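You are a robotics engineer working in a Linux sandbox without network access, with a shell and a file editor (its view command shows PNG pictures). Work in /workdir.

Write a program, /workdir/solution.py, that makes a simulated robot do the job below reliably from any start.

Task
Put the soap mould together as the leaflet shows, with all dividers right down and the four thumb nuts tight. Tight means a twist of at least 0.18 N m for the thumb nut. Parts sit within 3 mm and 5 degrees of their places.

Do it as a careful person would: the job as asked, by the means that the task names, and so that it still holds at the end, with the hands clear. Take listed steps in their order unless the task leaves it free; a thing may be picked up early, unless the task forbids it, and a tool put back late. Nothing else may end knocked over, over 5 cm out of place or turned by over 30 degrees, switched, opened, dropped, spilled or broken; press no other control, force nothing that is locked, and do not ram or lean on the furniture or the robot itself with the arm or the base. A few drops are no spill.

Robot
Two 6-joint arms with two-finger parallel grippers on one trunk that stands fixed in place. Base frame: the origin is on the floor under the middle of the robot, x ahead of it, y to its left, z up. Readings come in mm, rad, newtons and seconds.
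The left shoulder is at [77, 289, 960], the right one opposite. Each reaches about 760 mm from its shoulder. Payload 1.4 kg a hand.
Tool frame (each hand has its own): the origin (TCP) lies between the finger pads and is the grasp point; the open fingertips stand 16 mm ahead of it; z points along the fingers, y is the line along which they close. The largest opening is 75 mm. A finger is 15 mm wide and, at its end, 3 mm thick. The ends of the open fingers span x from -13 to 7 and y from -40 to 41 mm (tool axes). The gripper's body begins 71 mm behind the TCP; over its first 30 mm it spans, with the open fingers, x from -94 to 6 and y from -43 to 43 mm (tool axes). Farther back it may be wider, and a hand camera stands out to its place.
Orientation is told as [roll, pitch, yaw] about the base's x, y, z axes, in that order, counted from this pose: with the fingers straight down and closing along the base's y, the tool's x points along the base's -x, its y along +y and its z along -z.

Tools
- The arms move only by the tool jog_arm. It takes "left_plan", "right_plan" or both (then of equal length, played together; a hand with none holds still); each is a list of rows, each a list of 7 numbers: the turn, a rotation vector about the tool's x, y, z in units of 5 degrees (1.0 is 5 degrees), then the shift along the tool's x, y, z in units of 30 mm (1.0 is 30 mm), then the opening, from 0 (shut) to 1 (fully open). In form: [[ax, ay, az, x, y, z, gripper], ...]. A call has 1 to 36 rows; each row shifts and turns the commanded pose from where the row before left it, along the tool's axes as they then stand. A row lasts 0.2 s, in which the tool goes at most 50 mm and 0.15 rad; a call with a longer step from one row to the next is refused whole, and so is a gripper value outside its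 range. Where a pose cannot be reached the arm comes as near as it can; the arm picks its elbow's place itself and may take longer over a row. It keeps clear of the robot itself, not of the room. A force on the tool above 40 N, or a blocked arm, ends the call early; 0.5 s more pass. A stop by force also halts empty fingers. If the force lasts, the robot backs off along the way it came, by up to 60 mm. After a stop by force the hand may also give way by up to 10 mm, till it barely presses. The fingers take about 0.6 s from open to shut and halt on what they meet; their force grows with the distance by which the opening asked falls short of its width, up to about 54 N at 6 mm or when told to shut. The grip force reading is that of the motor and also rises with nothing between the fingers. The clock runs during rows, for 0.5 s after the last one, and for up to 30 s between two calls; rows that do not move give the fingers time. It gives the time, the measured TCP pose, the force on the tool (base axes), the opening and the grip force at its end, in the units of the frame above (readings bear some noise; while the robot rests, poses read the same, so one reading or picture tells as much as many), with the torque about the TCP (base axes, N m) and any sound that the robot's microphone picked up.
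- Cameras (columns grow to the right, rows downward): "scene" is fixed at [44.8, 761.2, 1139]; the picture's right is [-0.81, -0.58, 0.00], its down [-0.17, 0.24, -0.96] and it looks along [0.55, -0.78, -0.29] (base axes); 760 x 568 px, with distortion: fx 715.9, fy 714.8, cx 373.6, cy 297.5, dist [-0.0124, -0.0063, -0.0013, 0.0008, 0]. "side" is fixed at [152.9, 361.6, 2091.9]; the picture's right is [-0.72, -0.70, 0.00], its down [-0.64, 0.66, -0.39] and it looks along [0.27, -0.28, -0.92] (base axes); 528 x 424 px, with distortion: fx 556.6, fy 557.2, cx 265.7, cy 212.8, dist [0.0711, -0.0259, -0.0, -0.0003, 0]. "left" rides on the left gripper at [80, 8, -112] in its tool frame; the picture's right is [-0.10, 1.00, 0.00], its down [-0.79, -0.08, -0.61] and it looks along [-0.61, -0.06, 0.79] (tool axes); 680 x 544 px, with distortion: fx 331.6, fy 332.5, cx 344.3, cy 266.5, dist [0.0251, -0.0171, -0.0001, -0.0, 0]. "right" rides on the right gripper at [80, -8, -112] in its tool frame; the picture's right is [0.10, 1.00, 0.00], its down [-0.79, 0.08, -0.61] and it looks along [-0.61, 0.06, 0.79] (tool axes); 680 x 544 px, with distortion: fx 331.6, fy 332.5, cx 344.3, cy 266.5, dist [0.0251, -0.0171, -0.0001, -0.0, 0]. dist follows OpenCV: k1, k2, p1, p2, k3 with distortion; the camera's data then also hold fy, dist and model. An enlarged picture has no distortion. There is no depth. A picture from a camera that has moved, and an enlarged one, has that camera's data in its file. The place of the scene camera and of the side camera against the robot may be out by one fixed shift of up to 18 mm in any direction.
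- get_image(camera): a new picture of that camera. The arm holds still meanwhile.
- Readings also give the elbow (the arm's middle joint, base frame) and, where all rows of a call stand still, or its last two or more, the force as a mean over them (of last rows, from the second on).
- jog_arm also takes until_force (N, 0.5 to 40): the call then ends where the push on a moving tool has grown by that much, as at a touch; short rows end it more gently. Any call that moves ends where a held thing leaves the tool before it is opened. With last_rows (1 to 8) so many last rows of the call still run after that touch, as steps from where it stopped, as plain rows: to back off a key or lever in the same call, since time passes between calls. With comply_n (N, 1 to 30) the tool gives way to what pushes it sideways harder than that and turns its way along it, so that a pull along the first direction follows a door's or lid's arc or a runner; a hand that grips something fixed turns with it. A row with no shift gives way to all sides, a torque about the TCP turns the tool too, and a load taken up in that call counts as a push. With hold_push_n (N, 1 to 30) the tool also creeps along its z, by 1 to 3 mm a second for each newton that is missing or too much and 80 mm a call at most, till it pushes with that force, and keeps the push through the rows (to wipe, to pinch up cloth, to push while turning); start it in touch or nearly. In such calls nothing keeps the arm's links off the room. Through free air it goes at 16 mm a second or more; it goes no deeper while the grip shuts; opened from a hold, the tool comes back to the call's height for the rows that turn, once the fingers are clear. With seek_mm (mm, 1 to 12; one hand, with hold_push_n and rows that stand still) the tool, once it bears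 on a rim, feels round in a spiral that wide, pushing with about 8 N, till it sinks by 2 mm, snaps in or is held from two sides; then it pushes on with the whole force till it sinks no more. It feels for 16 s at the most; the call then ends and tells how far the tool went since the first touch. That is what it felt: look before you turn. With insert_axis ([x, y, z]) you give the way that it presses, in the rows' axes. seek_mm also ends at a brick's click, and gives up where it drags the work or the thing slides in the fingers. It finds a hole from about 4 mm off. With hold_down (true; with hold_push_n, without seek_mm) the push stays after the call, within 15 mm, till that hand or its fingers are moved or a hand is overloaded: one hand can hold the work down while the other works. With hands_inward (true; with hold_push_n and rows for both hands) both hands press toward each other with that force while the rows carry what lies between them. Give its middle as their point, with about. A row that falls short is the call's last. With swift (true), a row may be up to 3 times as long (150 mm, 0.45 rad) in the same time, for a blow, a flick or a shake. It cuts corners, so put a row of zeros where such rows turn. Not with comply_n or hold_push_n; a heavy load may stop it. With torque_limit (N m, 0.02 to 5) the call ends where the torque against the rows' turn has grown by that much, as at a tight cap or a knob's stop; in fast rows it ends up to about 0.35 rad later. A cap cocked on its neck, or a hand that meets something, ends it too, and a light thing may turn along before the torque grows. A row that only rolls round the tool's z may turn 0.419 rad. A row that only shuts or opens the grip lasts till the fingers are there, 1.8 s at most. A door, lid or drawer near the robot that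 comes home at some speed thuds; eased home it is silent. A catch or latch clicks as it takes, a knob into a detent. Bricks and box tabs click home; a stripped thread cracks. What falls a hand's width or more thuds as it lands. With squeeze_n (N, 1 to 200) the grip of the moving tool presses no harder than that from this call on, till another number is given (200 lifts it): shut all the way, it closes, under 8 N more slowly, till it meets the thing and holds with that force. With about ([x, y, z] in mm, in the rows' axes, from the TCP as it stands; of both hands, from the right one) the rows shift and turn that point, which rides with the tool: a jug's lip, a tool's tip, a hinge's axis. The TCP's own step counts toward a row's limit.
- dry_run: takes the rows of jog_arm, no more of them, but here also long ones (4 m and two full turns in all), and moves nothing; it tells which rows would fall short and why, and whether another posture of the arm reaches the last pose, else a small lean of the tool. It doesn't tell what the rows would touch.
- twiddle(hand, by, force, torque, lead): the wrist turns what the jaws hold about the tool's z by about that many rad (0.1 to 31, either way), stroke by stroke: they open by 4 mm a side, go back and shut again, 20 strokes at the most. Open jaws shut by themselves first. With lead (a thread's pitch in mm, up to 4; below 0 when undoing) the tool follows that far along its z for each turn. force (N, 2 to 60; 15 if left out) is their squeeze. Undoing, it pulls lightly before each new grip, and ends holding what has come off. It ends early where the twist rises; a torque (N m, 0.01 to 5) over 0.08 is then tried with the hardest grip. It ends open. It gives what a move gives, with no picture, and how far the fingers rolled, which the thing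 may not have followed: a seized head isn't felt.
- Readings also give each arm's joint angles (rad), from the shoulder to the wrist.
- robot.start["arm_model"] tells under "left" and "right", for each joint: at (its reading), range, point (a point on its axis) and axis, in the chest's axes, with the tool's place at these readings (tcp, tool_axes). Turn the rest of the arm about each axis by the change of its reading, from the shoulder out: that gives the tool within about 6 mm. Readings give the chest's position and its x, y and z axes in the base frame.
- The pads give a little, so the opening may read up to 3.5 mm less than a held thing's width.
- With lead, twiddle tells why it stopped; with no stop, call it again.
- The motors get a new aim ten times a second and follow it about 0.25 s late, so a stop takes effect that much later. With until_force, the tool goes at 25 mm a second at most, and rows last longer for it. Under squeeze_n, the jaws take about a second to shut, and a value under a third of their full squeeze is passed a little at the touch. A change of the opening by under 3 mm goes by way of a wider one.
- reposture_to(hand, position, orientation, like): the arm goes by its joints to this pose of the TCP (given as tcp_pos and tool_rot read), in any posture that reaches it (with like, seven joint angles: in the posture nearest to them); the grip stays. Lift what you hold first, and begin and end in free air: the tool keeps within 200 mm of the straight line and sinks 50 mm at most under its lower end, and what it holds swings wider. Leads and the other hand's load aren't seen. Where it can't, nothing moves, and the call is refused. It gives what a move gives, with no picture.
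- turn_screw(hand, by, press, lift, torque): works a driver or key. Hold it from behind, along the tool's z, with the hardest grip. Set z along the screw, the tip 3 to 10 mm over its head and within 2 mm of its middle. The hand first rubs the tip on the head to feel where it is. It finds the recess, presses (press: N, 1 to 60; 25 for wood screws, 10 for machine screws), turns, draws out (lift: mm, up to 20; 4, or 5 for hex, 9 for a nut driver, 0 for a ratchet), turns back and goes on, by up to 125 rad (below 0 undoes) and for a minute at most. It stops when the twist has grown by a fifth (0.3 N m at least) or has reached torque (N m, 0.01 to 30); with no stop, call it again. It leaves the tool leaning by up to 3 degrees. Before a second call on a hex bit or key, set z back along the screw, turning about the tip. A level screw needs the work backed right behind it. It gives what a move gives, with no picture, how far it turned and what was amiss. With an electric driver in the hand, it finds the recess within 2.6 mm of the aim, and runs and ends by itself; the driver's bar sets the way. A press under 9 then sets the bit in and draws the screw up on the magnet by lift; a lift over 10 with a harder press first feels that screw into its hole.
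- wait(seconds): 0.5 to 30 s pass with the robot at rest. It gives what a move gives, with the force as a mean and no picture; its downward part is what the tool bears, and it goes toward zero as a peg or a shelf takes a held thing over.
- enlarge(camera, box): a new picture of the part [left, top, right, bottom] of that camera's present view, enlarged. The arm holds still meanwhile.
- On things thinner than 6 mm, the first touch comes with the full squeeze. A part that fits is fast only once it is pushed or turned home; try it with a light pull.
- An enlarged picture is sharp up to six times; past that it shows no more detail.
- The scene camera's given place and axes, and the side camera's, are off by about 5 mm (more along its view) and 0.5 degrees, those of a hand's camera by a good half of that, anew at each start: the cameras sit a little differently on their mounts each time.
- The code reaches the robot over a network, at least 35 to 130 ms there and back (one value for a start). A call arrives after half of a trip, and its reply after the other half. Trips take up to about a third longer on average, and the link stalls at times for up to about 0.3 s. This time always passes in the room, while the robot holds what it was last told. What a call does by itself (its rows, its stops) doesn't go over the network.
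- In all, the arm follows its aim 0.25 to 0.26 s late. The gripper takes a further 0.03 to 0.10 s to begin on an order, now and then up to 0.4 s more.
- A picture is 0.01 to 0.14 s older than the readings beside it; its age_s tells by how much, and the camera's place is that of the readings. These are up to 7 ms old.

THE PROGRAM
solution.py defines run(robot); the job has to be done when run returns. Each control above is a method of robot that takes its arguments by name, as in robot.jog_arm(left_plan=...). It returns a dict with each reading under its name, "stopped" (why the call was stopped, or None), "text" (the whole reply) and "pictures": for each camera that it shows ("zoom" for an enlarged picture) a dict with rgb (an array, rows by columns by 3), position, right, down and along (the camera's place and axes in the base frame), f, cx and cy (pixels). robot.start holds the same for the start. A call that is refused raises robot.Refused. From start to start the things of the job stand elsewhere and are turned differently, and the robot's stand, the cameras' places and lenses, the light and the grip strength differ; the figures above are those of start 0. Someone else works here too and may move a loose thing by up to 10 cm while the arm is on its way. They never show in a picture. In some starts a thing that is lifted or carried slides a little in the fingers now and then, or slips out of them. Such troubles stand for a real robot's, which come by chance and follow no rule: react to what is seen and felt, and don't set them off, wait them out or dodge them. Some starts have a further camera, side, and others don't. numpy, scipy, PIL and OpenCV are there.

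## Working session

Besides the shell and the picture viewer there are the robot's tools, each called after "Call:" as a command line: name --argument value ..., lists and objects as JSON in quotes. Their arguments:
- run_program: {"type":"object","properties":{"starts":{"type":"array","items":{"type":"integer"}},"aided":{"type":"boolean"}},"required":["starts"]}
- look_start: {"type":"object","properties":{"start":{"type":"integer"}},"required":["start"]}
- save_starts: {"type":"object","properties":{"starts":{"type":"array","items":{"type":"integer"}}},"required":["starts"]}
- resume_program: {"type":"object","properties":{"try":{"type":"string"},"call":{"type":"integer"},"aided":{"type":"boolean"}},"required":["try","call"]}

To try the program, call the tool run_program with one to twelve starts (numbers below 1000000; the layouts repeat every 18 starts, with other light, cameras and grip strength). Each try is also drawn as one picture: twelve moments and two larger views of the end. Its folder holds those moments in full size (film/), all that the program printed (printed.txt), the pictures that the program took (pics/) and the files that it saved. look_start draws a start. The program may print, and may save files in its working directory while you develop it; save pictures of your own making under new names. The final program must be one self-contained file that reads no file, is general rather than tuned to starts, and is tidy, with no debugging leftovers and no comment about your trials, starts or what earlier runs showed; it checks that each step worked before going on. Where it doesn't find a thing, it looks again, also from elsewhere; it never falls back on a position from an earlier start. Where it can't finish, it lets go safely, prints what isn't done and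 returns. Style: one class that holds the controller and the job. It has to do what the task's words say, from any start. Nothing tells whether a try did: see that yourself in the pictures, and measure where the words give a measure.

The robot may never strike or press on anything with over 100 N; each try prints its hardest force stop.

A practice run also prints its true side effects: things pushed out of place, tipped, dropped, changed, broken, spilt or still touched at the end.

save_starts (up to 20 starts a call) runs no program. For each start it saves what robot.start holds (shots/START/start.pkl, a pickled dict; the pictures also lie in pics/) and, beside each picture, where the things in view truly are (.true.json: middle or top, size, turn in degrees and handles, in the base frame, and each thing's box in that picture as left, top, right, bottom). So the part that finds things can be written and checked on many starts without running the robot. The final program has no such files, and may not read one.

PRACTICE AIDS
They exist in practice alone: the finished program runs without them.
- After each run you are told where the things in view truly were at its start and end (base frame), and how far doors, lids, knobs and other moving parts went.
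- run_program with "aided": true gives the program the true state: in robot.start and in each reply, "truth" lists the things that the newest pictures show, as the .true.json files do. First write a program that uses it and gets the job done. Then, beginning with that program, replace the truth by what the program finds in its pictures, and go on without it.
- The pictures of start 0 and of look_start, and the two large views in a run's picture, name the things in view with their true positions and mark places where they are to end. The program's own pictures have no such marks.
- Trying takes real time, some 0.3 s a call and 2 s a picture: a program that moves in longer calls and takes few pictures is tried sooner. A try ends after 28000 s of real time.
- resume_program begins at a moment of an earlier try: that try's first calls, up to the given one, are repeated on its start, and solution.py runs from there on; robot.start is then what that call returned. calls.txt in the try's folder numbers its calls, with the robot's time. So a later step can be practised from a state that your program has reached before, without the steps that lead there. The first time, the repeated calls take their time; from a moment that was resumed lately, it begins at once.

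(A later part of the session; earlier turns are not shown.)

```bash
cd /workdir; grep -v -E "saved|  go" runs/024_start56/log.txt | awk '$1>=166 && $1<=290' | cut -c1-165 | head -90
```

```text
166 366.2 SETBACK the hand does not get to the side
173 389.7 look right si 0.95/36
174 389.7 look left si 0.84/61
181 404.5 gripped 11.2 [ 2.12 -7.35 -8.66  0.03  0.02 -0.01]
189 429.7 look right si 0.80/62 ba 0.94/215
189 429.7 look left si 0.91/92 ba 0.90/160 en 0.21/50
189 429.7 seen [[-2.3, -4.8, 56.0], [-1.7, -10.6, 72.5]] [ 3.73 -0.51 -6.83 -0.01  0.02  0.  ]
190 432.9 lowered [49. 58.] [0. 0. 0.] [[0.8, -6.1, 40.3], [0.9, -6.3, 47.4]]
191 435.0 lowered [63. 72.] [0. 0. 0.] [[-2.4, -2.1, 60.9], [-2.2, -2.3, 70.6]]
192 437.2 lowered [49. 58.] [0. 0. 0.] [[0.2, -3.6, 49.6], [0.3, -3.6, 57.4]]
193 438.9 lowered [63. 72.] [0. 0. 0.] [[-1.4, -0.6, 62.2], [-1.3, -0.8, 70.2]]
194 441.1 lowered [49. 58.] [0. 0. 0.] [[-2.2, -0.6, 49.5], [-2.0, -0.7, 58.1]]
201 447.6 look right si 0.66/75 ba 0.94/209
201 447.6 look left si 0.94/96 ba 0.91/154 en 0.24/53
201 447.6 seen [[-1.3, -1.5, 49.3], [-1.1, -1.2, 56.9]] [ 3.8  -0.84 -7.08 -0.02  0.01  0.  ]
202 451.5 lowered [34. 43.] [-0.01  0.03  0.05] [[0.1, -3.8, 35.3], [0.2, -6.2, 40.0]]
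203 453.9 lowered [49. 58.] [-1.32  2.37  3.09] [[-7.8, -0.9, 47.8], [-7.4, -1.9, 60.0]]
204 457.2 lowered [34. 43.] [-1.32  2.37  3.09] [[-3.3, 1.2, 36.5], [-3.0, 1.0, 46.7]]
205 458.8 pressed [[-2.8, 1.3, 32.5], [-2.6, 1.3, 42.8]]
212 465.2 look right si 0.86/64 ba 0.97/168
212 465.2 look left si 0.93/98 ba 0.88/162 en 0.28/57
212 465.2 seen [[-2.4, 0.3, 34.7], [-2.4, 0.7, 39.9]] [ 3.68 -0.7  -6.93 -0.01 -0.01  0.  ]
213 468.1 lowered [26. 34.] [-0.87  2.46  3.1 ] [[-2.4, -0.8, 24.3], [-2.2, -1.3, 34.3]]
214 469.9 lowered [16 16] [0. 0. 0.] [[-4.2, 1.7, 23.5], [-4.1, 0.4, 26.5]]
215 472.0 lowered [6 6] [0. 0. 0.] [[-3.3, 0.9, 18.4], [-3.3, -0.3, 21.2]]
216 474.6 lowered [-5 -5] [0. 0. 0.] [[-2.3, 0.3, 17.1], [-2.3, -0.8, 19.5]]
223 481.0 look right si 0.87/56 ba 0.98/120 SHAKEN table right left SLID [0.  0.  0.  0.  0.1 0. ]
223 481.0 look left si 0.93/90 ba 0.86/139 en 0.58/55 SHAKEN table right left SLID [0.  0.  0.  0.  0.1 0. ]
223 481.0 seen [[-9.3, 1.8, -0.2], [-5.8, 0.9, 39.5]] [ 1.21 -0.59 -7.12 -0.01  0.16 -0.  ]
224 487.7 lowered [-12 -12] [0. 0. 0.] [[-0.1, 3.0, 20.7], [-0.1, 3.4, 19.3]]
231 494.1 look right si 0.92/68 ba 0.96/119 SLID [0.  0.  0.  0.  0.1 0. ]
231 494.1 look left si 0.83/94 ba 0.86/135 en 0.70/54 SLID [0.  0.  0.  0.  0.1 0. ]
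231 494.1 seen [[-5.8, 2.6, -0.6], [-2.3, 2.2, 38.6]] [-0.38 -0.76 -8.56 -0.02  0.35 -0.01]
234 500.7 look right ba 0.92/169
234 500.7 seen [[-5.7, 3.1, -0.7], [-2.2, 1.8, 38.7]] [-0.43  2.4  18.66  0.05  0.18 -0.  ]
241 507.3 look right ba 0.95/169
241 507.3 look left ba 0.84/140 en 0.66/50
241 507.3 seen [[-5.9, 3.1, -0.9], [-2.2, 1.8, 39.3]] [-0.46  2.36 18.9   0.05  0.18  0.  ]
241 507.3 SETBACK the side does not sit right
242 510.1 plan side right True 0.0 0.0 [0. 0. 7.] 0.0
245 518.5 look right ba 0.95/123
248 524.5 gripped 11.4 [-0.04  1.76 -0.69  0.    0.   -0.  ]
253 534.3 look right si 0.61/51 ba 0.97/213
253 534.3 look left si 0.92/82 ba 0.94/163
253 534.3 seen [[-3.5, 0.5, 70.9], [-3.3, -0.3, 80.2]] [-2.67 -0.01  0.49  0.01  0.    0.  ]
254 537.8 lowered [49. 58.] [0. 0. 0.] [[-2.2, -1.1, 49.2], [-2.0, -2.0, 57.6]]
255 539.6 lowered [63. 72.] [0. 0. 0.] [[-2.1, -1.1, 62.4], [-1.9, -1.8, 70.8]]
256 541.9 lowered [49. 58.] [0. 0. 0.] [[-1.6, -0.9, 49.1], [-1.4, -1.6, 58.2]]
257 543.7 lowered [63. 72.] [0. 0. 0.] [[-0.8, -1.1, 60.8], [-0.6, -1.2, 69.4]]
258 545.9 lowered [49. 58.] [0. 0. 0.] [[-3.1, 1.0, 52.2], [-2.8, 0.8, 62.6]]
265 552.3 look right si 0.80/48 ba 0.89/205
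265 552.3 look left si 0.94/82 ba 0.94/154
265 552.3 seen [[-2.5, 0.6, 52.0], [-2.4, -0.1, 61.2]] [-2.74 -0.3   0.24  0.    0.    0.  ]
266 556.4 lowered [34. 43.] [-0.01  0.03  0.05] [[-2.2, 0.9, 34.6], [-2.1, 0.6, 43.0]]
267 558.8 lowered [26. 34.] [-0.    0.36  0.22] [[0.6, 0.5, 27.1], [0.8, -0.1, 35.2]]
268 560.8 lowered [16 16] [0. 0. 0.] [[-1.5, 0.6, 23.7], [-1.4, 0.7, 28.5]]
269 562.9 lowered [6 6] [0. 0. 0.] [[-0.5, 0.1, 17.4], [-0.5, 0.4, 19.2]]
270 565.3 lowered [-5 -5] [0. 0. 0.] [[0.1, 0.1, 17.0], [0.1, 0.1, 18.2]]
277 571.8 look right si 0.85/45 ba 0.93/140 SLID [0.  0.  0.  0.  0.1 0. ]
277 571.8 look left si 0.92/75 ba 0.85/131 SLID [0.  0.  0.  0.  0.1 0. ]
277 571.8 seen [[-5.3, -0.2, 1.0], [-2.2, 1.3, 38.4]] [-4.49 -0.07  1.96 -0.    0.16  0.  ]
278 577.8 lowered [-12 -12] [0. 0. 0.] [[0.4, -0.4, 18.5], [0.4, 0.5, 18.9]]
285 584.3 look right si 0.87/31 ba 0.92/128 SLID [0.  0.  0.  0.  0.1 0. ]
285 584.3 look left si 0.92/66 ba 0.87/118 SLID [0.  0.  0.  0.  0.1 0. ]
285 584.3 seen [[-3.1, -0.0, 1.3], [-0.1, 1.4, 38.0]] [-5.   -0.17  2.3  -0.01  0.33 -0.  ]
288 590.6 look right ba 0.89/160
288 590.6 seen [[-3.5, 1.6, 1.3], [-0.5, 1.3, 38.1]] [ 1.34  1.75 19.42  0.02  0.16 -0.  ]
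```

```bash
cd /workdir && ls src dev && wc -l src/* && cat build.py
```

```text
dev:
common.py
e1.py
e2.py
e3.py
e4.py
e5.py
e6.py
full.py
nuts.py
rim.py
slide.py

src:
10_geometry.py
20_state.py
30_vision.py
40_finding.py
50_motion.py
60_survey.py
70_base.py
80_planning.py
85_handling.py
86_fitting.py
87_nuts.py
90_job.py
   567 src/10_geometry.py
   161 src/20_state.py
   218 src/30_vision.py
   232 src/40_finding.py
   205 src/50_motion.py
   104 src/60_survey.py
   144 src/70_base.py
   167 src/80_planning.py
   154 src/85_handling.py
   177 src/86_fitting.py
   133 src/87_nuts.py
   162 src/90_job.py
  2424 total
import glob,sys,py_compile
s=''.join(open(f).read() for f in sorted(glob.glob('/workdir/src/*.py')))
open('/workdir/tools/core.py','w').write(s)
if len(sys.argv)>1: s+='\n'+open('/workdir/dev/common.py').read()+'\n'+open(sys.argv[1]).read()
open('/workdir/solution.py','w').write(s);compile(s,'solution.py','exec')
```

```bash
cd /workdir && cat src/85_handling.py src/86_fitting.py
```

```text
    # ------------------------------------------------------------------------ picking up and putting down

    def confirm(self, arm, part):
        """Looks at a part from close by, or else searches for it; tells whether it lies as was thought."""
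        pose, nut = self.pose(part), part.name == 'nut'
        self.loosen(part, [2, 2, 1, 0.05, 0.05, 0] if nut else [0.7, 0.7, 0.2, 0.01, 0.003, 0.01])
        view = self.look(arm, pose[:3, 3] + corners((-45, -45, 0), (45, 45, 0)) if nut else None)
        share, count = self.reconsider(part, view) if nut else view.seen[part]
        if share < 0.87 and abs(shift := self.best_shift(part, [view])) > 3:
            self.restart(part, self.pose(part) @ frame(shift * X))
            share, count = self.agreement(self.fit([view], [part]), part)
        if share < 0.6 or count < 10:
            part.known, part.place = False, None
            self.find_part(part, [self.look(arm)])
            raise Setback('the %s is not where it was' % part.name)
        part.doubted, change = False, step_between(pose, self.pose(part))
        return np.linalg.norm(change[:3]) < 12 and np.linalg.norm(change[3:5 if nut else 6]) < (0.4 if nut else 0.15)

    def reconsider(self, nut, view):
        """Tries every way in which a nut may rest on a close view; gives how well the best agrees."""
        pose = self.pose(nut)
        floor = self.floor(pose[:3, 3])[0]
        trials = [self.trial(nut, [view], each) for each in [pose, *resting('nut', *pose[:2, 3], floor)]]
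        self.note('reconsider', np.array([trial.merit for trial in trials]), np.array([np.degrees(np.arccos(trial.pose[2, 2])) for trial in trials]).astype(int))
        best = max(trials, key=lambda trial: trial.merit)
        if best.merit < trials[0].merit + 0.03 or best.pose[:3, 2] @ trials[0].pose[:3, 2] > 0.97:
            best = trials[0]
        self.restart(nut, best.pose)
        if best.pose[2, 2] > 0.99 and abs(best.pose[2, 3] - floor - 8.5) < 4:
            level = frame([*best.pose[:2, 3], floor + 8.5], turn(Z, heading(best.pose)))
            self.impose(nut, None, level, [9, 9, 0.4, 0.01, 0.01, 1])
        return self.agreement(self.fit([view], [nut]), nut)

    def in_hand(self, arm, pose, slide, swivel):
        """Sets the held part's pose, which the pads fix but for a slide and a turn between them."""
        part, closing = arm.holding, np.eye(3)[abs(pose[1, :3]).argmax()]
        spread = np.r_[np.where(closing, 0.5, slide), np.where(closing, swivel, 0.02)]
        if part.name == 'nut':
            spread = np.r_[[min(slide, 1.5)] * 3, swivel, swivel, 0.001]
        self.put(part, arm, arm.T @ pose, spread)

    def check_hold(self, arm):
        if abs(arm.width - arm.take.width) > (3 if arm.take.width < 8 else 4.5):
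            raise Setback('the %s has slipped' % arm.holding.name)

    def straddle(self, take, goal):
        """Goes in from a hover till the open fingers are around the part."""
        arm = take.arm
        for attempt in range(3):
            if attempt:
                self.line(arm, goal @ frame(-45 * Z), 14)
            self.line(arm, goal @ frame(-26 * Z), 5, learn=0.8)
            miss = abs(step_between(arm.T, goal)[:2])
            if np.all(miss < np.multiply((2.5, 1.5), 1 + attempt / 2)):
                break
        if np.any(miss > (9, max(4, (take.opening - take.width - take.excess) / 2 - 1.5))):
            raise Setback('the hand does not get to the %s' % take.part.name)
        self.line(arm, goal, 6, learn=0.6)

    def grasp(self, take, goal):
        """Shuts the fingers on a part and tells whether they met it."""
        arm = take.arm
        self.straddle(take, goal)
        self.grip(arm, 0)
        self.note('gripped', arm.width, step_between(goal, arm.T))
        if not max(-4.5, 2 - take.width) < arm.width - take.width < min(take.width / 8 + 0.6, 3) + take.excess:
            self.withdraw(arm, take.opening)
            return False
        arm.holding, arm.take = take.part, take
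        self.in_hand(arm, shifted(inverse(take.hold), step_between(arm.T, goal)[:3] * [1, 0, 1]), 2.5, 0.05)
        return True

    @contextlib.contextmanager
    def trying(self, take):
        """Notes a hold as a poor one unless what is done with it succeeds."""
        self.misses.append(self.pose(take.part) @ take.on_part)
        yield
        self.misses.pop()

    def approach(self, take):
        """Brings the open hand to a hover over a part and makes sure of where that lies."""
        arm, part, hover = take.arm, take.part, take.on_part @ frame(-45 * Z)
        self.park(self.other(arm))
        arm.opening = take.opening
        with self.trying(take):
            self.travel(arm, self.pose(part) @ hover)
        for again in (False, True):
            if not self.confirm(arm, part):
                raise Setback('the %s lies otherwise than it seemed to' % part.name)
            if again or np.linalg.norm(step_between(arm.T, self.pose(part) @ hover)[:2]) < 8:
                break
            self.line(arm, self.pose(part) @ hover, 8)

    def pick(self, take):
        arm, part = take.arm, take.part
        self.approach(take)
        part.done = part.parent is self.base and part.name != 'nut' and self.sits(part)
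        if not part.done:
            with self.trying(take):
                self.lift(arm, part, take)

    def lift(self, arm, part, take):
        goal = self.pose(part) @ take.on_part
        if self.clearance(goal, take.opening, self.obstacles(arm, [part])) < 0.5:
            raise Setback('something stands too near the %s' % part.name)
        if not self.grasp(take, shifted(goal, -1.5 * (take.width > 45) * Z)):  # a flat divider is thin
            part.known, part.place = False, None
            raise Setback('the hand missed the %s' % part.name)
        rise, part.place = 36 if part.place is None else 66, None
        self.rise(arm, rise)
        self.loosen(self.ground, [1, 1, 0, 0, 0, 0.002])
        self.check_hold(arm)

    def rise(self, arm, height):
        """Lifts the hand, drawing it in as far as the arm's reach and the wall ask for."""
        inward = unit((arm.links[0] - arm.T[:3, 3]) * [1, 1, 0])
        leftward = np.clip(5 - self.wall_gap(arm.T, carry(arm.T, CAMERA)), 0, 40) * Y
        goals = [shifted(arm.T, height * (Z + share * inward) + leftward) for share in (0, 0.3, 0.7, 1.5)]
        self.line(arm, next((goal for goal in goals if self.strain(arm, goal) < np.inf), goals[0]), 12)

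    def withdraw(self, arm, opening):
        arm.holding = None
        self.grip(arm, min(opening, OPENING))
        self.line(arm, arm.T @ frame(-45 * Z), 14)

    def set_down(self, arm, spot, opening):
        part = arm.holding
        self.travel(arm, shifted(spot, 28 * Z) @ inverse(part.T))
        self.check_hold(arm)
        self.line(arm, shifted(spot, -2 * Z) @ inverse(part.T), 7)
        if np.linalg.norm(self.pose(part)[:3, 3] - spot[:3, 3]) > 10:
            raise Setback('the %s does not come down' % part.name)
        pose = frame([*self.pose(part)[:2, 3], spot[2, 3]], spot[:3, :3])
        self.put(part, self.ground, pose, [4, 2, 0.5, 0.01, 0.01, 0.03])
        self.withdraw(arm, opening)
        self.confirm(arm, part)

    def hand_over(self, giver, pose, take):
        """Offers the held part at a pose in the air, where the other hand takes it."""
        part, taker = giver.holding, take.arm
        self.travel(giver, pose @ inverse(part.T))
        taker.opening = take.opening
        self.travel(taker, self.pose(part) @ take.hold @ frame(-50 * Z))
        self.check_hold(giver)
        self.in_hand(giver, part.T, 4, 0.07)
        share, count = self.look(taker, parts=[part]).seen[part]
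        self.look(giver, parts=[part])
        self.save('offer')
        if share < 0.45 or count < 8 or not self.grasp(take, self.pose(part) @ take.hold):
            raise Setback('the %s could not be handed over' % part.name)
        self.withdraw(giver, giver.width + 12)
        self.park(giver)
        self.check_hold(taker)

    # ------------------------------------------------------------------------ fitting a part

    def watch(self, arm, point):
        """Posts a free hand so that its camera sees a point past the working hand, out of its way."""
        cloud, back = self.obstacles(arm), -45 * self.other(arm).T[:3, 2]
        high = cloud[cloud[:, 2] > BOARD + 80]
        cloud = np.vstack([cloud, high - 40 * Z, high - 80 * Z, high - 80 * Z + back])
        for away, lean, azimuth in itertools.product((150, 180, 210, 250, 300), (0.6, 0.8, 1.0), (0.8, 1.05, 1.3)):
            pose = frame(point, turn(Z, -arm.side * azimuth) @ turn(Y, -lean) @ DOWN) @ frame(-away * Z)
            if self.strain(arm, pose) < 1 and self.clearance(pose, 0, cloud) > 20:
                arm.opening = 0
                self.travel(arm, pose)
                return [arm]
        return []

    def feet(self, part, pose):
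        """The two ends of a part's lower edge."""
        length, _, height = part.shape.size
        return carry(pose, [(way * (length / 2 - 3), 0, -height / 2) for way in (1, -1)])

    def target(self, part):
        """Where a part has to go, given where the parts that guide it truly stand on the base."""
        guides = [other for other in self.kit if other.done and other.name == GUIDES.get(part.name)]
        feet = self.feet(part, part.place)
        for guide in guides:
            near = np.linalg.norm(feet - guide.place[:3, 3], axis=1).argmin()
            feet[near] = carry(guide.T @ inverse(guide.place), feet[near])
        along = feet[0] - feet[1]
        return self.pose(self.base) @ frame([*feet.mean(0)[:2], part.place[2, 3]],
                                            turn(Z, np.arctan2(along[1], along[0])))

    def offsets(self, part):
        """How far each foot is from its place: along the part, across it and upward."""
        target = self.target(part)
        return (self.feet(part, self.pose(part)) - self.feet(part, target)) @ target[:3, :3]

    def poised(self, part, step, aside=np.zeros(3)):
        """The hand's pose at a stage of the held part's way in, a little aside as given."""
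        length, _, height = part.shape.size
        rotation = turn(Z, (aside[1] - aside[2]) / length) @ turn(Y, (step.lifts[1] - step.lifts[0]) / length)
        sole = frame((step.along + aside[0], aside[1:].mean(), step.lifts.mean() - height / 2), rotation)
        return self.target(part) @ sole @ frame(height / 2 * Z) @ inverse(part.T)

    def lower(self, arm, step, speeds, aside=np.zeros(3), **options):
        """Takes the held part to a stage; gives its offsets by the readings."""
        part = arm.holding
        self.follow({arm: self.descent(arm, self.poised(part, step, aside), *speeds)}, **options)
        self.note('lowered', step.lifts, aside, self.offsets(part).round(1).tolist())
        self.check_hold(arm)
        return self.offsets(part)

    def mould(self):
        """The base and all that is on it, after allowing for a shift by a touch."""
        parts = [part for part in self.kit if part.known and part.parent is self.base]
        self.loosen(self.base, [0.3, 0.3, 0, 0, 0, 0.002])
        for part in parts:
            self.loosen(part, np.multiply([0.1, 0.1, 0.02, 0.001, 0, 0.0005], part.name != 'nut'))
        return [self.base, *parts]

    def examine(self, part, eyes):
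        """Looks at a part and the mould with the given hands; tells how well the part is borne out."""
        reach = part.shape.corners * (5 if part.name == 'nut' else 1.2)
        bounds = np.vstack([carry(pose, reach) for pose in (self.pose(part), self.target(part))])
        if part.name != 'nut':
            bounds = np.vstack([bounds, carry(self.pose(self.base), self.base.shape.corners)])
        views = [self.photograph(eye, bounds) for eye in eyes]
        self.interpret(views, [*{part: 0, **dict.fromkeys(self.mould())}])
        self.note('seen', self.offsets(part).round(1).tolist(), step_between(inverse(part.parent.take.hold) if part.parent in self.arms else part.place, part.T))
        self.check_mould([view.seen for view in views])
        return max(view.seen[part][0] for view in views)

    def inspect(self, arm, eyes, slide=0.6, swivel=0.02):
        """Gives the held part's offsets, allowing for a slide and a swivel in the fingers."""
        part = arm.holding
        self.check_hold(arm)
        self.in_hand(arm, part.T, slide, swivel)
        if self.examine(part, eyes) < 0.45:
            arm.take.direct = False
            raise Setback('the %s has turned in the fingers' % part.name)
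        if part.name != 'nut' and self.pose(part)[:3, 1] @ self.target(part)[:3, 1] < 0:
            raise Setback('the %s faces the wrong way' % part.name)
        return self.offsets(part)

    def check_mould(self, seen):
        marks = np.array([mark for each in seen for part, mark in each.items()
                          if self.base in (part, part.parent)])
        if marks[:, 0] @ marks[:, 1] < 0.4 * marks[:, 1].sum():
            self.base.known = False
            raise Setback('the base is not where it was')

    @staticmethod
    def errors_of(offsets):
        """The offsets that matter on the way in: along the part, and across it at either foot."""
        return np.r_[offsets[:, 0].mean(), offsets[:, 1]]

    @staticmethod
    def chance_at(step, errors):
        """How likely a part passes a stage with these errors."""
        return 0.5 - 0.5 * np.tanh((np.linalg.norm(errors * step.matters, axis=-1) - 1.3) / 0.7)

    def best_aside(self, step, weights):
        """Where to aim, given how likely each of the pictures' possible errors is by now."""
        mean = -weights @ BIASES / weights.sum()
        asides = np.where(step.matters > 0, np.vstack([mean, -BIASES[:150]]), mean)
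        return asides[(self.chance_at(step, asides[:, None] + BIASES) @ weights).argmax()]

    def feel_way(self, arm, eyes):
        """Lowers the held part stage by stage; where it catches, lifts it and tries a little aside."""
        part, weights, trim = arm.holding, np.ones(len(BIASES)), np.zeros(3)
        nut = part.name == 'nut'
        for back, step in zip(STAGES[part.name], STAGES[part.name][1:]):
            entering, enough = step.lifts < step.gate, step.gate - (1.7 if nut else 3)
            for attempt in itertools.count():
                aside = self.best_aside(step, weights) + attempt / 3 * step.along * X
                if attempt:
                    self.lower(arm, back, (3, 3), aside + trim)
                offsets = self.lower(arm, step, (1.7, 1.3), aside + trim)
                miss = self.errors_of(offsets) - aside - step.along * X
                if offsets[entering, 2].max() > enough - 1.2:
                    self.shove(arm, -3.5 * Z)
                    offsets = self.offsets(part)
                    self.note('pressed', offsets.round(1).tolist())
                if attempt or nut or offsets[entering, 2].max() > enough - 1.2:
                    offsets = self.inspect(arm, eyes)
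                entered = offsets[entering, 2].max() < enough and abs(offsets[:, :2]).max() < 4.5
                chances = self.chance_at(step, BIASES + self.errors_of(offsets))
                weights *= 0.1 + (chances if entered else 1 - chances)
                if entered:
                    break
                trim = np.clip(trim - 0.6 * miss, -3, 3)
                self.save('caught')
                if attempt == 6:
                    raise Setback('the %s does not go in' % part.name)

    def engage(self, arm, place, goal):
        """Brings the held part over its place and into its guides; gives the hands that watch."""
        part, first = arm.holding, STAGES[arm.holding.name][0]
        turned = inverse(goal) @ self.pose(self.base) @ place
        self.attach(part, arm, turned)
        part.place, arm.take.hold = place, inverse(turned) @ arm.take.hold
        self.travel(arm, shifted(self.poised(part, first), 19 * Z))
        eyes = [arm, *self.watch(self.other(arm), self.target(part)[:3, 3] + first.gate * Z + 10 * Z)]
        self.inspect(arm, eyes, 4, 0.07)
        for attempt in range(3):
            if attempt:
                self.lower(arm, stage(first.gate, first.lifts - first.gate + 14, first.along), (5, 5))
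            miss = self.errors_of(self.lower(arm, first, (4, 1.2), learn=0.8)) - first.along * X
            if np.all(abs(miss) < (1.5, 1.1, 1.1)):
                break
        self.inspect(arm, eyes, 0.6, 0.01)
        self.feel_way(arm, eyes)
        return eyes

    def seat(self, arm, eyes):
        """Presses the held bar right down, lets go of it and checks how it sits."""
        part = arm.holding
        outward = self.pose(self.base)[:3, :3] @ (unit(part.place[:3, 3] * [1, 1, 0]) + X * (part.name != 'end'))
        if all(self.lower(arm, stage(0, (lift, lift)), (5, 4))[:, 2].max() > 23 for lift in (16, 6)):
            raise Setback('the %s sticks' % part.name)
        for depth in (-5, -12):
            offsets = self.lower(arm, stage(0, (depth, depth)), (6, 2),
                                 force=1.2 * outward * (part.name != 'short divider'))
            if offsets[:, 2].max() < 1.8 or self.inspect(arm, eyes)[:, 2].max() < 1.8:
                break
        self.attach(part, self.base)
        self.withdraw(arm, arm.take.width + 14)
        self.loosen(part, [0.7, 0.7, 0.7, 0.01, 0.007, 0.007])
        part.done = any(self.examine(part, some) > 0.5 and self.sits(part) for some in ([arm], eyes))
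        if not part.done:
            raise Setback('the %s does not sit right' % part.name)
        self.impose(part, self.base, part.place, [0.6, 0.6, 0.2, 0.008, 0.002, 0.005])

    def sits(self, part):
        """Whether a bar is right down between its guides, which leave it no room to be off."""
        offsets, step = self.offsets(part), step_between(part.place, part.T)
        return offsets[:, 2].max() < 2 and abs(offsets).max() < 3.5 and np.linalg.norm(step[3:]) < 0.1
```

```bash
cd /workdir && cat src/90_job.py src/87_nuts.py src/20_state.py
```

```text
    # ------------------------------------------------------------------------ the job

    def install(self, arm, place, goal):
        part = arm.holding
        watchers = self.engage(arm, place, goal)
        if part.name != 'nut':
            return self.seat(arm, watchers)
        self.park(self.other(arm))
        self.attach(part, self.base)
        arm.holding = None
        self.grip(arm, NUT_OPENING)
        self.save('onstud')
        if self.screwer(part, arm)[0] is arm:
            self.screw(arm, part)
        else:
            self.withdraw(arm, NUT_OPENING)

    def deliver(self, arm, place):
        """Brings the held part to its place, or to where it can be taken with a better hold."""
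        part, take = arm.holding, arm.take
        take.hold, take.tries = inverse(part.T), take.tries + 1
        cost, goal = self.placing_costs(arm, part, place, take.hold[None])
        if take.direct and cost[0] < np.inf and take.tries < 4:
            return self.install(arm, place, goal[0])
        self.park(self.other(arm))
        part.place, endings = None, self.endings(part, place)
        if take.tries < 6 and (stop := self.stopover(take, self.spots(part), endings)):
            return self.set_down(arm, *stop[1:])
        if take.tries < 8 and (meeting := self.meeting(take, endings)):
            return self.hand_over(arm, *meeting[1:])
        return self.put_back(arm)

    def put_back(self, arm):
        """Lays the held part on a free spot, or where it came from, and lets go."""
        part, cloud = arm.holding, self.obstacles(arm, parked=True)
        self.park(self.other(arm))
        spots, hold = (self.spots(part)[:, None] @ SYMMETRIES[part.name]).reshape(-1, 4, 4), inverse(part.T)
        if arm.take.origin is not None:
            spots = np.vstack([spots, arm.take.origin[None]])
        for index in cheapest(self.reach(arm, spots @ hold, 30), 60):
            opening = self.opening_for(spots[index] @ hold, arm.width, cloud)
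            if opening:
                return self.set_down(arm, spots[index], opening)
        raise Setback('there is no room for the %s' % part.name)

    def next_place(self):
        """The kind of part that the leaflet asks for next and its place, or None."""
        for kind, places in PLACES.items():
            free = [place for place in places if not any(part.done and part.place is place for part in self.kit)]
            if free:
                order = np.array([-0.1, -1 if kind == 'nut' else 1, 0])
                return kind, min(free, key=lambda place: carry(self.pose(self.base), place[:3, 3]) @ order)
        return None

    def search(self):
        """Looks again, each time from other outlooks, for whatever is missing or in doubt."""
        for part in self.kit:
            if part.doubted and not part.done:
                part.known = part.doubted = False
        self.survey(SEARCHES[self.searches % len(SEARCHES)])
        self.searches += 1
        self.show()

    def audit(self):
        """Looks the finished mould over with both hands; tells whether all is still in its place."""
        for arm in self.arms:
            arm.opening = 0
        self.travel_both({arm: OUTLOOKS[0] for arm in self.arms})
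        bounds = carry(self.pose(self.base), self.base.shape.corners)
        self.loosen(self.base, [3, 3, 0, 0, 0, 0.02])
        seen = [self.look(arm, bounds, self.mould()).seen for arm in self.arms]
        self.note('audit', [[(part.name[:2], round(s[0], 2), s[1]) for part, s in each.items()] for each in seen])
        for part in self.kit:
            if all(each[part][0] < 0.3 < 0.6 < each[self.base][0] and each[part][1] > 12 for each in seen):
                part.known, part.done, part.place = False, False, None
        return all(part.done for part in self.kit)

    def advance(self):
        """Does the next thing that the job asks for; tells whether there was one."""
        if self.next_place() is None:
            return not self.audit()
        kind, place = self.next_place()
        parts = [part for part in self.kit if part.name == kind and part.known and not part.done]
        missing = [part for part in self.kit if not part.done and (part.doubted or not part.known)
                   and (part.name != 'nut' or kind == 'nut')]
        holder = next((arm for arm in self.arms if arm.holding), None)
        started = [part for part in parts if kind == 'nut' and part.place is not None]
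        if holder and self.base.known and holder.holding.name == kind:
            self.deliver(holder, place)
        elif holder:
            self.put_back(holder)
        elif not (self.base.known and self.board.known and parts) or missing and self.searches < 1 + (kind == 'end'):
            if self.searches > 5:
                raise Setback('the %s cannot be found' % (kind if self.board.known else 'base'))
            self.search()
        elif self.base_astray():
            self.draw_base()
        elif by := self.board_astray(kind):
            self.slide_board(by)
        elif started:
            self.screw(self.return_to_nut(started[0]), started[0])
        else:
            take = self.plan(parts, place)
            if take is None:
                for part in parts:
                    part.doubted, self.searches = True, 0
                raise Setback('the %s cannot be reached' % kind)
            self.note('plan', kind, take.arm, take.direct, round(take.cost, 1), round(take.excess, 1), (take.hold @ [0, 0, 8, 1])[:3], np.arcsin(take.hold[0, 2]))
            self.pick(take)
            self.searches = 0
        return True

    def recover(self):
        """Gets the hands free of the work and of each other after a setback, and notes what they have lost."""
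        self.drop_views()
        for arm in sorted(self.arms, key=lambda arm: -arm.T[2, 3]):
            part, other = arm.holding, self.other(arm)
            if part and abs(arm.width - arm.take.width) > 3 + arm.take.excess * (arm.width > arm.take.width):
                self.restart(part, self.pose(part))
                part.known, part.place, arm.holding = False, None, None
            with contextlib.suppress(Setback):
                if not arm.holding and arm.opening == 0 and arm.width > 2:
                    self.grip(arm, min(arm.width + 12, OPENING))
                if arm.T[2, 3] < BOARD + 120:
                    self.rise(arm, min(60, BOARD + 130 - arm.T[2, 3]))
                elif not arm.holding and self.clearance(arm.T, arm.width, self.berth(other, other.q)) < 20:
                    self.line(arm, shifted(arm.T, 50 * arm.side * Y + 15 * Z), 20)
                if arm.holding:
                    self.grip(arm, 0)

    def run(self):
        setbacks = 0
        while setbacks < PATIENCE:
            try:
                if not self.advance():
                    break
                self.save('step')
            except (Setback, self.robot.Refused) as setback:
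                print('Setback:', setback)
                self.note('SETBACK', setback)
                setbacks += 1
                with contextlib.suppress(Setback, self.robot.Refused):
                    self.recover()
                self.save('setback')
        self.finish()

    def finish(self):
        """Lets go of everything, takes the hands away and tells what isn't done."""
        for arm in self.arms:
            with contextlib.suppress(Setback, self.robot.Refused):
                if arm.holding:
                    self.put_back(arm)
        with contextlib.suppress(Setback, self.robot.Refused):
            self.recover()
            self.park(*self.arms)
        undone = [part.name for part in self.kit if not part.done]
        print('Not in place: ' + ', '.join(undone) if undone else 'The mould is assembled and its nuts are tight.')


def run(robot):
    MouldAssembler(robot).run()

    # ------------------------------------------------------------------------ the nuts

    def stroke_angles(self, arm, seat, tools):
        """For holds of a nut on its seat: the turns about the stud, and which of them a stroke spans."""
        outward = seat[:3, 3] - arm.links[0]
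        middle = np.arctan2(outward[1], outward[0]) - heading(seat) - np.arctan2(-tools[:, 1, 0], -tools[:, 0, 0])
        angles = middle[:, None] + np.linspace(2.1, -2.1, 43)
        turns = np.tile(np.eye(4), (*angles.shape, 1, 1))
        turns[..., :3, :3] = Rotation.from_rotvec(angles.reshape(-1, 1) * Z).as_matrix().reshape(*angles.shape, 3, 3)
        poses = seat @ turns @ tools[:, None]
        free = self.strain(arm, poses, shifted(poses, 12 * Z)) < 0.4
        free[:, 21] &= self.reach(arm, poses[:, 21], 45) < 1.1
        return angles, np.c_[np.cumprod(free[:, 21::-1], 1)[:, :0:-1], np.cumprod(free[:, 21:], 1)] > 0

    def screwing_costs(self, arm, place, tools):
        seat = self.pose(self.base) @ place
        angles, spanned = self.stroke_angles(arm, seat, tools)
        costs = np.where(spanned.sum(1) > 12, 30 / (spanned.sum(1) + 1), np.inf)
        costs += 20 * np.maximum(0, tools[:, 2, 2] + 0.82)  # a hand that leans far needs wide swings
        return costs, np.array([seat @ frame(rotation=turn(Z, angle)) for angle in angles[:, 21]])

    @staticmethod
    def lift_of(nut):
        return nut.T[2, 3] - nut.place[2, 3]

    def swing(self, arm, nut, hold, start, end, sinking=0.0, speed=0.135, **options):
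        """Works the fingers, then turns the hand about a nut from one angle to another."""
        seat = self.pose(self.base) @ nut.place @ frame(self.lift_of(nut) * Z)
        shares = np.linspace(0, 1, int(abs(end - start) / speed) + 2)[1:]
        poses = [seat @ frame(-share * sinking * Z, turn(Z, start + share * (end - start))) @ hold
                 for share in shares]
        self.follow({arm: [self.joints(arm, pose) for pose in poses]}, pause=True, **options)

    def bearing(self, arm, nut, hold, near):
        """The angle about the stud at which the hand stands."""
        return near + wrapped(heading(inverse(self.pose(self.base) @ nut.place) @ arm.T @ inverse(hold)) - near)

    def look_at_nut(self, arm, nut):
        """Measures how high a nut is on its stud, and where the turning has taken the base."""
        lift = self.lift_of(nut)
        for again in (False, True):
            if again:
                self.loosen(self.base, [7, 7, 0, 0, 0, 0.04])
                self.check_mould([self.look(arm, parts=self.mould()).seen])
            seat = self.pose(self.base) @ nut.place
            self.put(nut, self.base, shifted(seat, lift * Z), [0.3, 0.3, 2, 0.02, 0.02, 0.001])
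            self.loosen(self.base, [1.5, 1.5, 0, 0, 0, 0.008])
            seen = self.look(arm, carry(seat, corners((-60, -60, -40), (60, 60, 45))), self.mould()).seen
            self.note('nut', self.lift_of(nut), seen[nut], self.pose(self.base)[:2, 3], heading(self.pose(self.base)))
            if seen[nut][0] > 0.5 - 0.1 * again and self.lift_of(nut) < 7.5:
                return
        nut.known, nut.place = False, None
        raise Setback('the nut is not on its stud')

    def run_down(self, arm, nut, hold, first, last, torque):
        """Turns a nut by up to five strokes between two angles; tells whether it came to resist."""
        sinking = (first - last) / (2 * np.pi)
        for _ in range(int(np.clip(self.lift_of(nut) / sinking + 1.6, 1, 5))):
            arm.opening = NUT_OPENING
            self.swing(arm, nut, hold, self.bearing(arm, nut, hold, (first + last) / 2), first)
            arm.opening, sunk = 0, np.clip(self.lift_of(nut), 0, sinking)
            try:
                self.swing(arm, nut, hold, first, last, sunk, squeeze_n=22, torque_limit=torque,
                           force=-1.5 * (self.lift_of(nut) > 5) * Z)
            except Stop as stop:
                self.note('stopped', stop, arm.width, self.lift_of(nut), self.bearing(arm, nut, hold, (first + last) / 2) - first)
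                return True
            self.note('stroke', arm.width, self.reply[arm.name + '_wrist_torque'][2], (self.relative(arm, self.base) @ inverse(hold))[:3, 3] - nut.T[:3, 3])
            if arm.width < 20:
                raise Setback('the hand has lost the nut')
            nut.T = shifted(nut.T, -sunk * Z)
        return False

    def tighten(self, arm, nut, hold, angle):
        """Turns a seated nut on with a firm grip; tells whether it came to resist enough.

        The same turn with open fingers first tells how much of the torque read is friction.
        """
        readings = []
        for step in range(-3, 10):
            arm.opening = NUT_OPENING * (step < 0)
            self.swing(arm, nut, hold, angle - 0.06 * step, angle - 0.06 * (step + 1), 0, 0.025, squeeze_n=200)
            readings.append(self.reply[arm.name + '_wrist_torque'][2])
            twist = np.mean(readings[-3:]) - np.clip(np.mean(readings[:3]), 0.08, 0.2)
            self.note('tighten', readings[-1], round(twist, 2), arm.width, round(heading(self.relative(arm, self.base) @ inverse(hold)), 3), (1000 * (arm.aim - arm.q)).round())
            if twist > TIGHT or step > 2 and twist < 0.08:
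                break
        self.grip(arm, 0)
        self.grip(arm, NUT_OPENING)
        return twist > TIGHT - 0.03

    def screw(self, arm, nut):
        """Runs a nut down its stud till it resists, then tightens it."""
        endings = self.endings(nut, nut.place)[arm]
        if endings.min() == np.inf:
            raise Setback('the stud is out of reach')
        hold = HOLDS['nut'].tools[endings.argmin()]
        angles, spanned = self.stroke_angles(arm, self.pose(self.base) @ nut.place, hold[None])
        first, last = angles[spanned][[0, -1]]
        middle = np.clip(angles[0, 21], last + 0.65, first - 0.3)
        torque = 0.09
        for _ in range(14):
            before = self.lift_of(nut)
            resists = self.run_down(arm, nut, hold, first, last, torque)
            torque += 0.04 * resists  # it may have been the friction of a joint that turns back
            arm.opening = NUT_OPENING
            self.swing(arm, nut, hold, self.bearing(arm, nut, hold, middle), middle + 0.3)
            self.look_at_nut(arm, nut)
            if self.lift_of(nut) < (3.2 if resists or self.lift_of(nut) > before - 0.25 else 0):
                nut.done = self.tighten(arm, nut, hold, middle)
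                if nut.done:
                    break
        self.withdraw(arm, NUT_OPENING)
        if not nut.done:
            raise Setback('a nut does not get tight')

    def screwer(self, nut, present=None):
        """The arm that turns a nut best, and its hold; it shouldn't have to reach across."""
        endings, aside = self.endings(nut, nut.place), self.pose(nut)[1, 3]
        arm = min(self.arms, key=lambda arm: endings[arm].min() + max(0, -arm.side * aside) / 60 - 0.8 * (arm is present))
        return arm, HOLDS['nut'].tools[endings[arm].argmin()]

    def return_to_nut(self, nut):
        """Brings a hand down around a nut that is on its stud already; gives that hand."""
        arm, hold = self.screwer(nut)
        turned = inverse(self.pose(self.base)) @ self.screwing_costs(arm, nut.place, hold[None])[1][0]
        self.park(self.other(arm))
        arm.opening = NUT_OPENING + 6
        self.travel(arm, shifted(self.pose(self.base) @ turned, 40 * Z) @ hold)
        self.look_at_nut(arm, nut)
        self.line(arm, shifted(self.pose(self.base) @ turned, self.lift_of(nut) * Z) @ hold, 8)
        return arm
class Setback(Exception):
    """A step that did not go as planned."""


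class Stop(Setback):
    """A move that the robot ended early."""


class MouldAssembler:
    """The controller and the job."""

    def __init__(self, robot):
        self.robot = robot
        self.cov = np.zeros((0, 0))
        self.nodes, self.parts = [], []
        self.left, self.right = self.arms = [self.new_arm('left', 1), self.new_arm('right', -1)]
        self.read(robot.start)
        for arm in self.arms:
            arm.aim = arm.q
        self.ground = self.new_node('table', None, frame(PIVOT), [40, 40, 0.3, 5e-4, 5e-4, 0.1])
        self.board, self.base = self.new_part('board'), self.new_part('base')
        self.searches = self.drawings = self.slides = 0
        self.home = None
        self.misses = []
        self.kit = [self.new_part(kind) for kind, places in PLACES.items() for _ in places]

    # ------------------------------------------------------------------------ the estimate

    def new_node(self, name, parent, pose, spread, **more):
        """Adds something to the filter whose pose is kept relative to its parent."""
        at = slice(len(self.cov), len(self.cov) + len(spread))
        self.cov = block_diag(self.cov, np.diag(np.square(spread)))
        self.nodes.append(Record(at=at, name=name, parent=parent, T=pose, **more))
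        return self.nodes[-1]

    def new_arm(self, name, side):
        """An arm's errors: per joint an offset, sag, play and a passing wobble, and one shift."""
        start = self.robot.start
        tool = tool_pose(start[name + '_tcp_pos'], start[name + '_tool_rot'])
        spread = np.r_[[0.02] * 3, [0.05] * 3, [0.001, 0.003, 0.004, 0.004, 0.003, 0.001],
                       [0.002] * 6, WOBBLE, [10] * 3]
        arm = self.new_node(name, None, tool, spread, side=side, errors=np.zeros(27), q=None,
                            aim=None, opening=OPENING, slack=np.zeros(6), lag=LAG.copy(),
                            holding=None, anchored=False, tint=np.array([4.9, 0, -0.1]))
        arm.errors[7:10] = 0.001, 0.004, 0.004
        picture = start['pictures'][name]
        axes = np.array([picture['right'], picture['down'], picture['along']]).T
        mount = inverse(tool) @ frame(picture['position'], Rotation.from_matrix(axes).as_matrix())
        arm.camera = self.new_node(name + ' camera', arm, mount, [2] * 3 + [0.005] * 3,
                                   focal=picture['f'], frame=np.array(picture['rgb'].shape[1::-1]),
                                   centre=np.array([picture['cx'], picture['cy']]), mount=mount[:3, 3])
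        return arm

    def new_part(self, kind):
        self.parts.append(self.new_node(kind, self.ground, frame(), np.ones(6), shape=SHAPES[kind],
                                        known=False, doubted=False, place=None, done=False, evidence=0))
        return self.parts[-1]

    def read(self, reply):
        """Takes over the readings of a reply."""
        self.reply = reply
        for arm in self.arms:
            arm.width = reply[arm.name + '_gripper_width']
            arm.reading = tool_pose(reply[arm.name + '_tcp_pos'], reply[arm.name + '_tool_rot'])
            self.sense(arm, np.array(reply[arm.name + '_joint angles'])[JOINTS], arm.reading)

    def sense(self, arm, q, tool):
        """Sets an arm's joint readings from rough ones and the finer reading of its tool."""
        pose, points, axes = chain(arm.side, q)
        weights = np.r_[[7.0] * 3, [1000.0] * 3]
        rows = weights[:, None] * jacobian(points, axes, pose[:3, 3])
        miss = weights * (step_between(pose, tool).reshape(2, 3) @ pose[:3, :3].T).ravel()
        q = q + np.linalg.solve(rows.T @ rows + np.eye(6) / 0.0015 ** 2, rows.T @ miss)
        if arm.q is not None:
            arm.slack = np.clip(arm.slack + (q - arm.q) / 0.003, -1, 1)
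            self.age_wobble(arm, np.linalg.norm(q - arm.q))
        arm.q = q
        self.refresh(arm)

    def age_wobble(self, arm, travel):
        keep = np.exp(-travel / 0.5)
        at = np.arange(18, 24) + arm.at.start
        arm.errors[18:24] *= keep
        self.cov[at] *= keep
        self.cov[:, at] *= keep
        self.cov[at, at] += (1 - keep ** 2) * WOBBLE ** 2

    def bend(self, arm, q, slack):
        """The matrix that turns an arm's errors into what its joints truly are off by."""
        torques = gravity_torques(*chain(arm.side, q))
        return np.hstack([np.eye(6), np.diag(torques), np.diag(slack), np.eye(6), np.zeros((6, 3))])

    def refresh(self, arm):
        bend = self.bend(arm, arm.q, arm.slack)
        arm.true_q = arm.q + bend @ arm.errors
        pose, points, axes = chain(arm.side, arm.true_q)
        shift = arm.errors[24:]
        arm.T, arm.links = shifted(pose, shift), points + shift
        arm.twist = jacobian(arm.links, axes, PIVOT) @ bend
        arm.twist[:3, 24:] = np.eye(3)

    def pose(self, node):
        return np.eye(4) if node is None else self.pose(node.parent) @ node.T

    def twist(self, node):
        """How the node's pose changes with the filter's state."""
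        if node is None:
            return np.zeros((6, len(self.cov)))
        result = self.twist(node.parent)
        if node.at is not None:
            result[:, node.at] += node.twist if node in self.arms else twist_of_step(self.pose(node))
        return result

    def attach(self, node, parent, turned=np.eye(4)):
        """Lets the node ride with another parent from now on, perhaps with other axes."""
        pose = self.pose(node) @ turned
        change = np.eye(len(self.cov))
        change[node.at] = np.linalg.solve(twist_of_step(pose), self.twist(node) - self.twist(parent))
        self.cov = change @ self.cov @ change.T
        node.parent, node.T = parent, inverse(self.pose(parent)) @ pose

    def put(self, node, parent, pose, spread):
        """Forgets all about the node and starts over from this pose."""
        self.cov[node.at] = 0
        self.cov[:, node.at] = 0
        node.parent, node.T = parent, inverse(self.pose(parent)) @ pose
        self.loosen(node, spread)

    def loosen(self, node, spread):
        self.cov[node.at, node.at] += np.diag(np.square(spread))

    def snapshot(self):
        return self.cov.copy(), [(node, node.errors if node in self.arms else node.T)
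                                 for node in self.nodes]

    def restore(self, snapshot, change=None):
        """Returns to a snapshot, with its state changed by the given vector."""
        self.cov = snapshot[0].copy()
        change = np.zeros(len(self.cov)) if change is None else change
        for node, value in snapshot[1]:
            if node in self.arms:
                node.errors = value + change[node.at]
                self.refresh(node)
            else:
                node.T = stepped(value, change[node.at])

    def impose(self, node, reference, wanted, spread):
        """Tells the filter that the node lies at this pose on the reference, within the spread."""
        pose = self.pose(node)
        rows = np.linalg.solve(twist_of_step(pose), self.twist(node) - self.twist(reference))
        gain = self.cov @ rows.T @ np.linalg.inv(rows @ self.cov @ rows.T + np.diag(np.square(spread)))
        self.restore(self.snapshot(), gain @ step_between(pose, self.pose(reference) @ wanted))
        self.cov -= gain @ rows @ self.cov

    def relative(self, node, reference):
        return inverse(self.pose(reference)) @ self.pose(node)

    def room(self):
        """The pose in which the board was found, from which the leaflet and the wall are measured."""
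        return self.pose(self.board) if self.home is None else self.home
```

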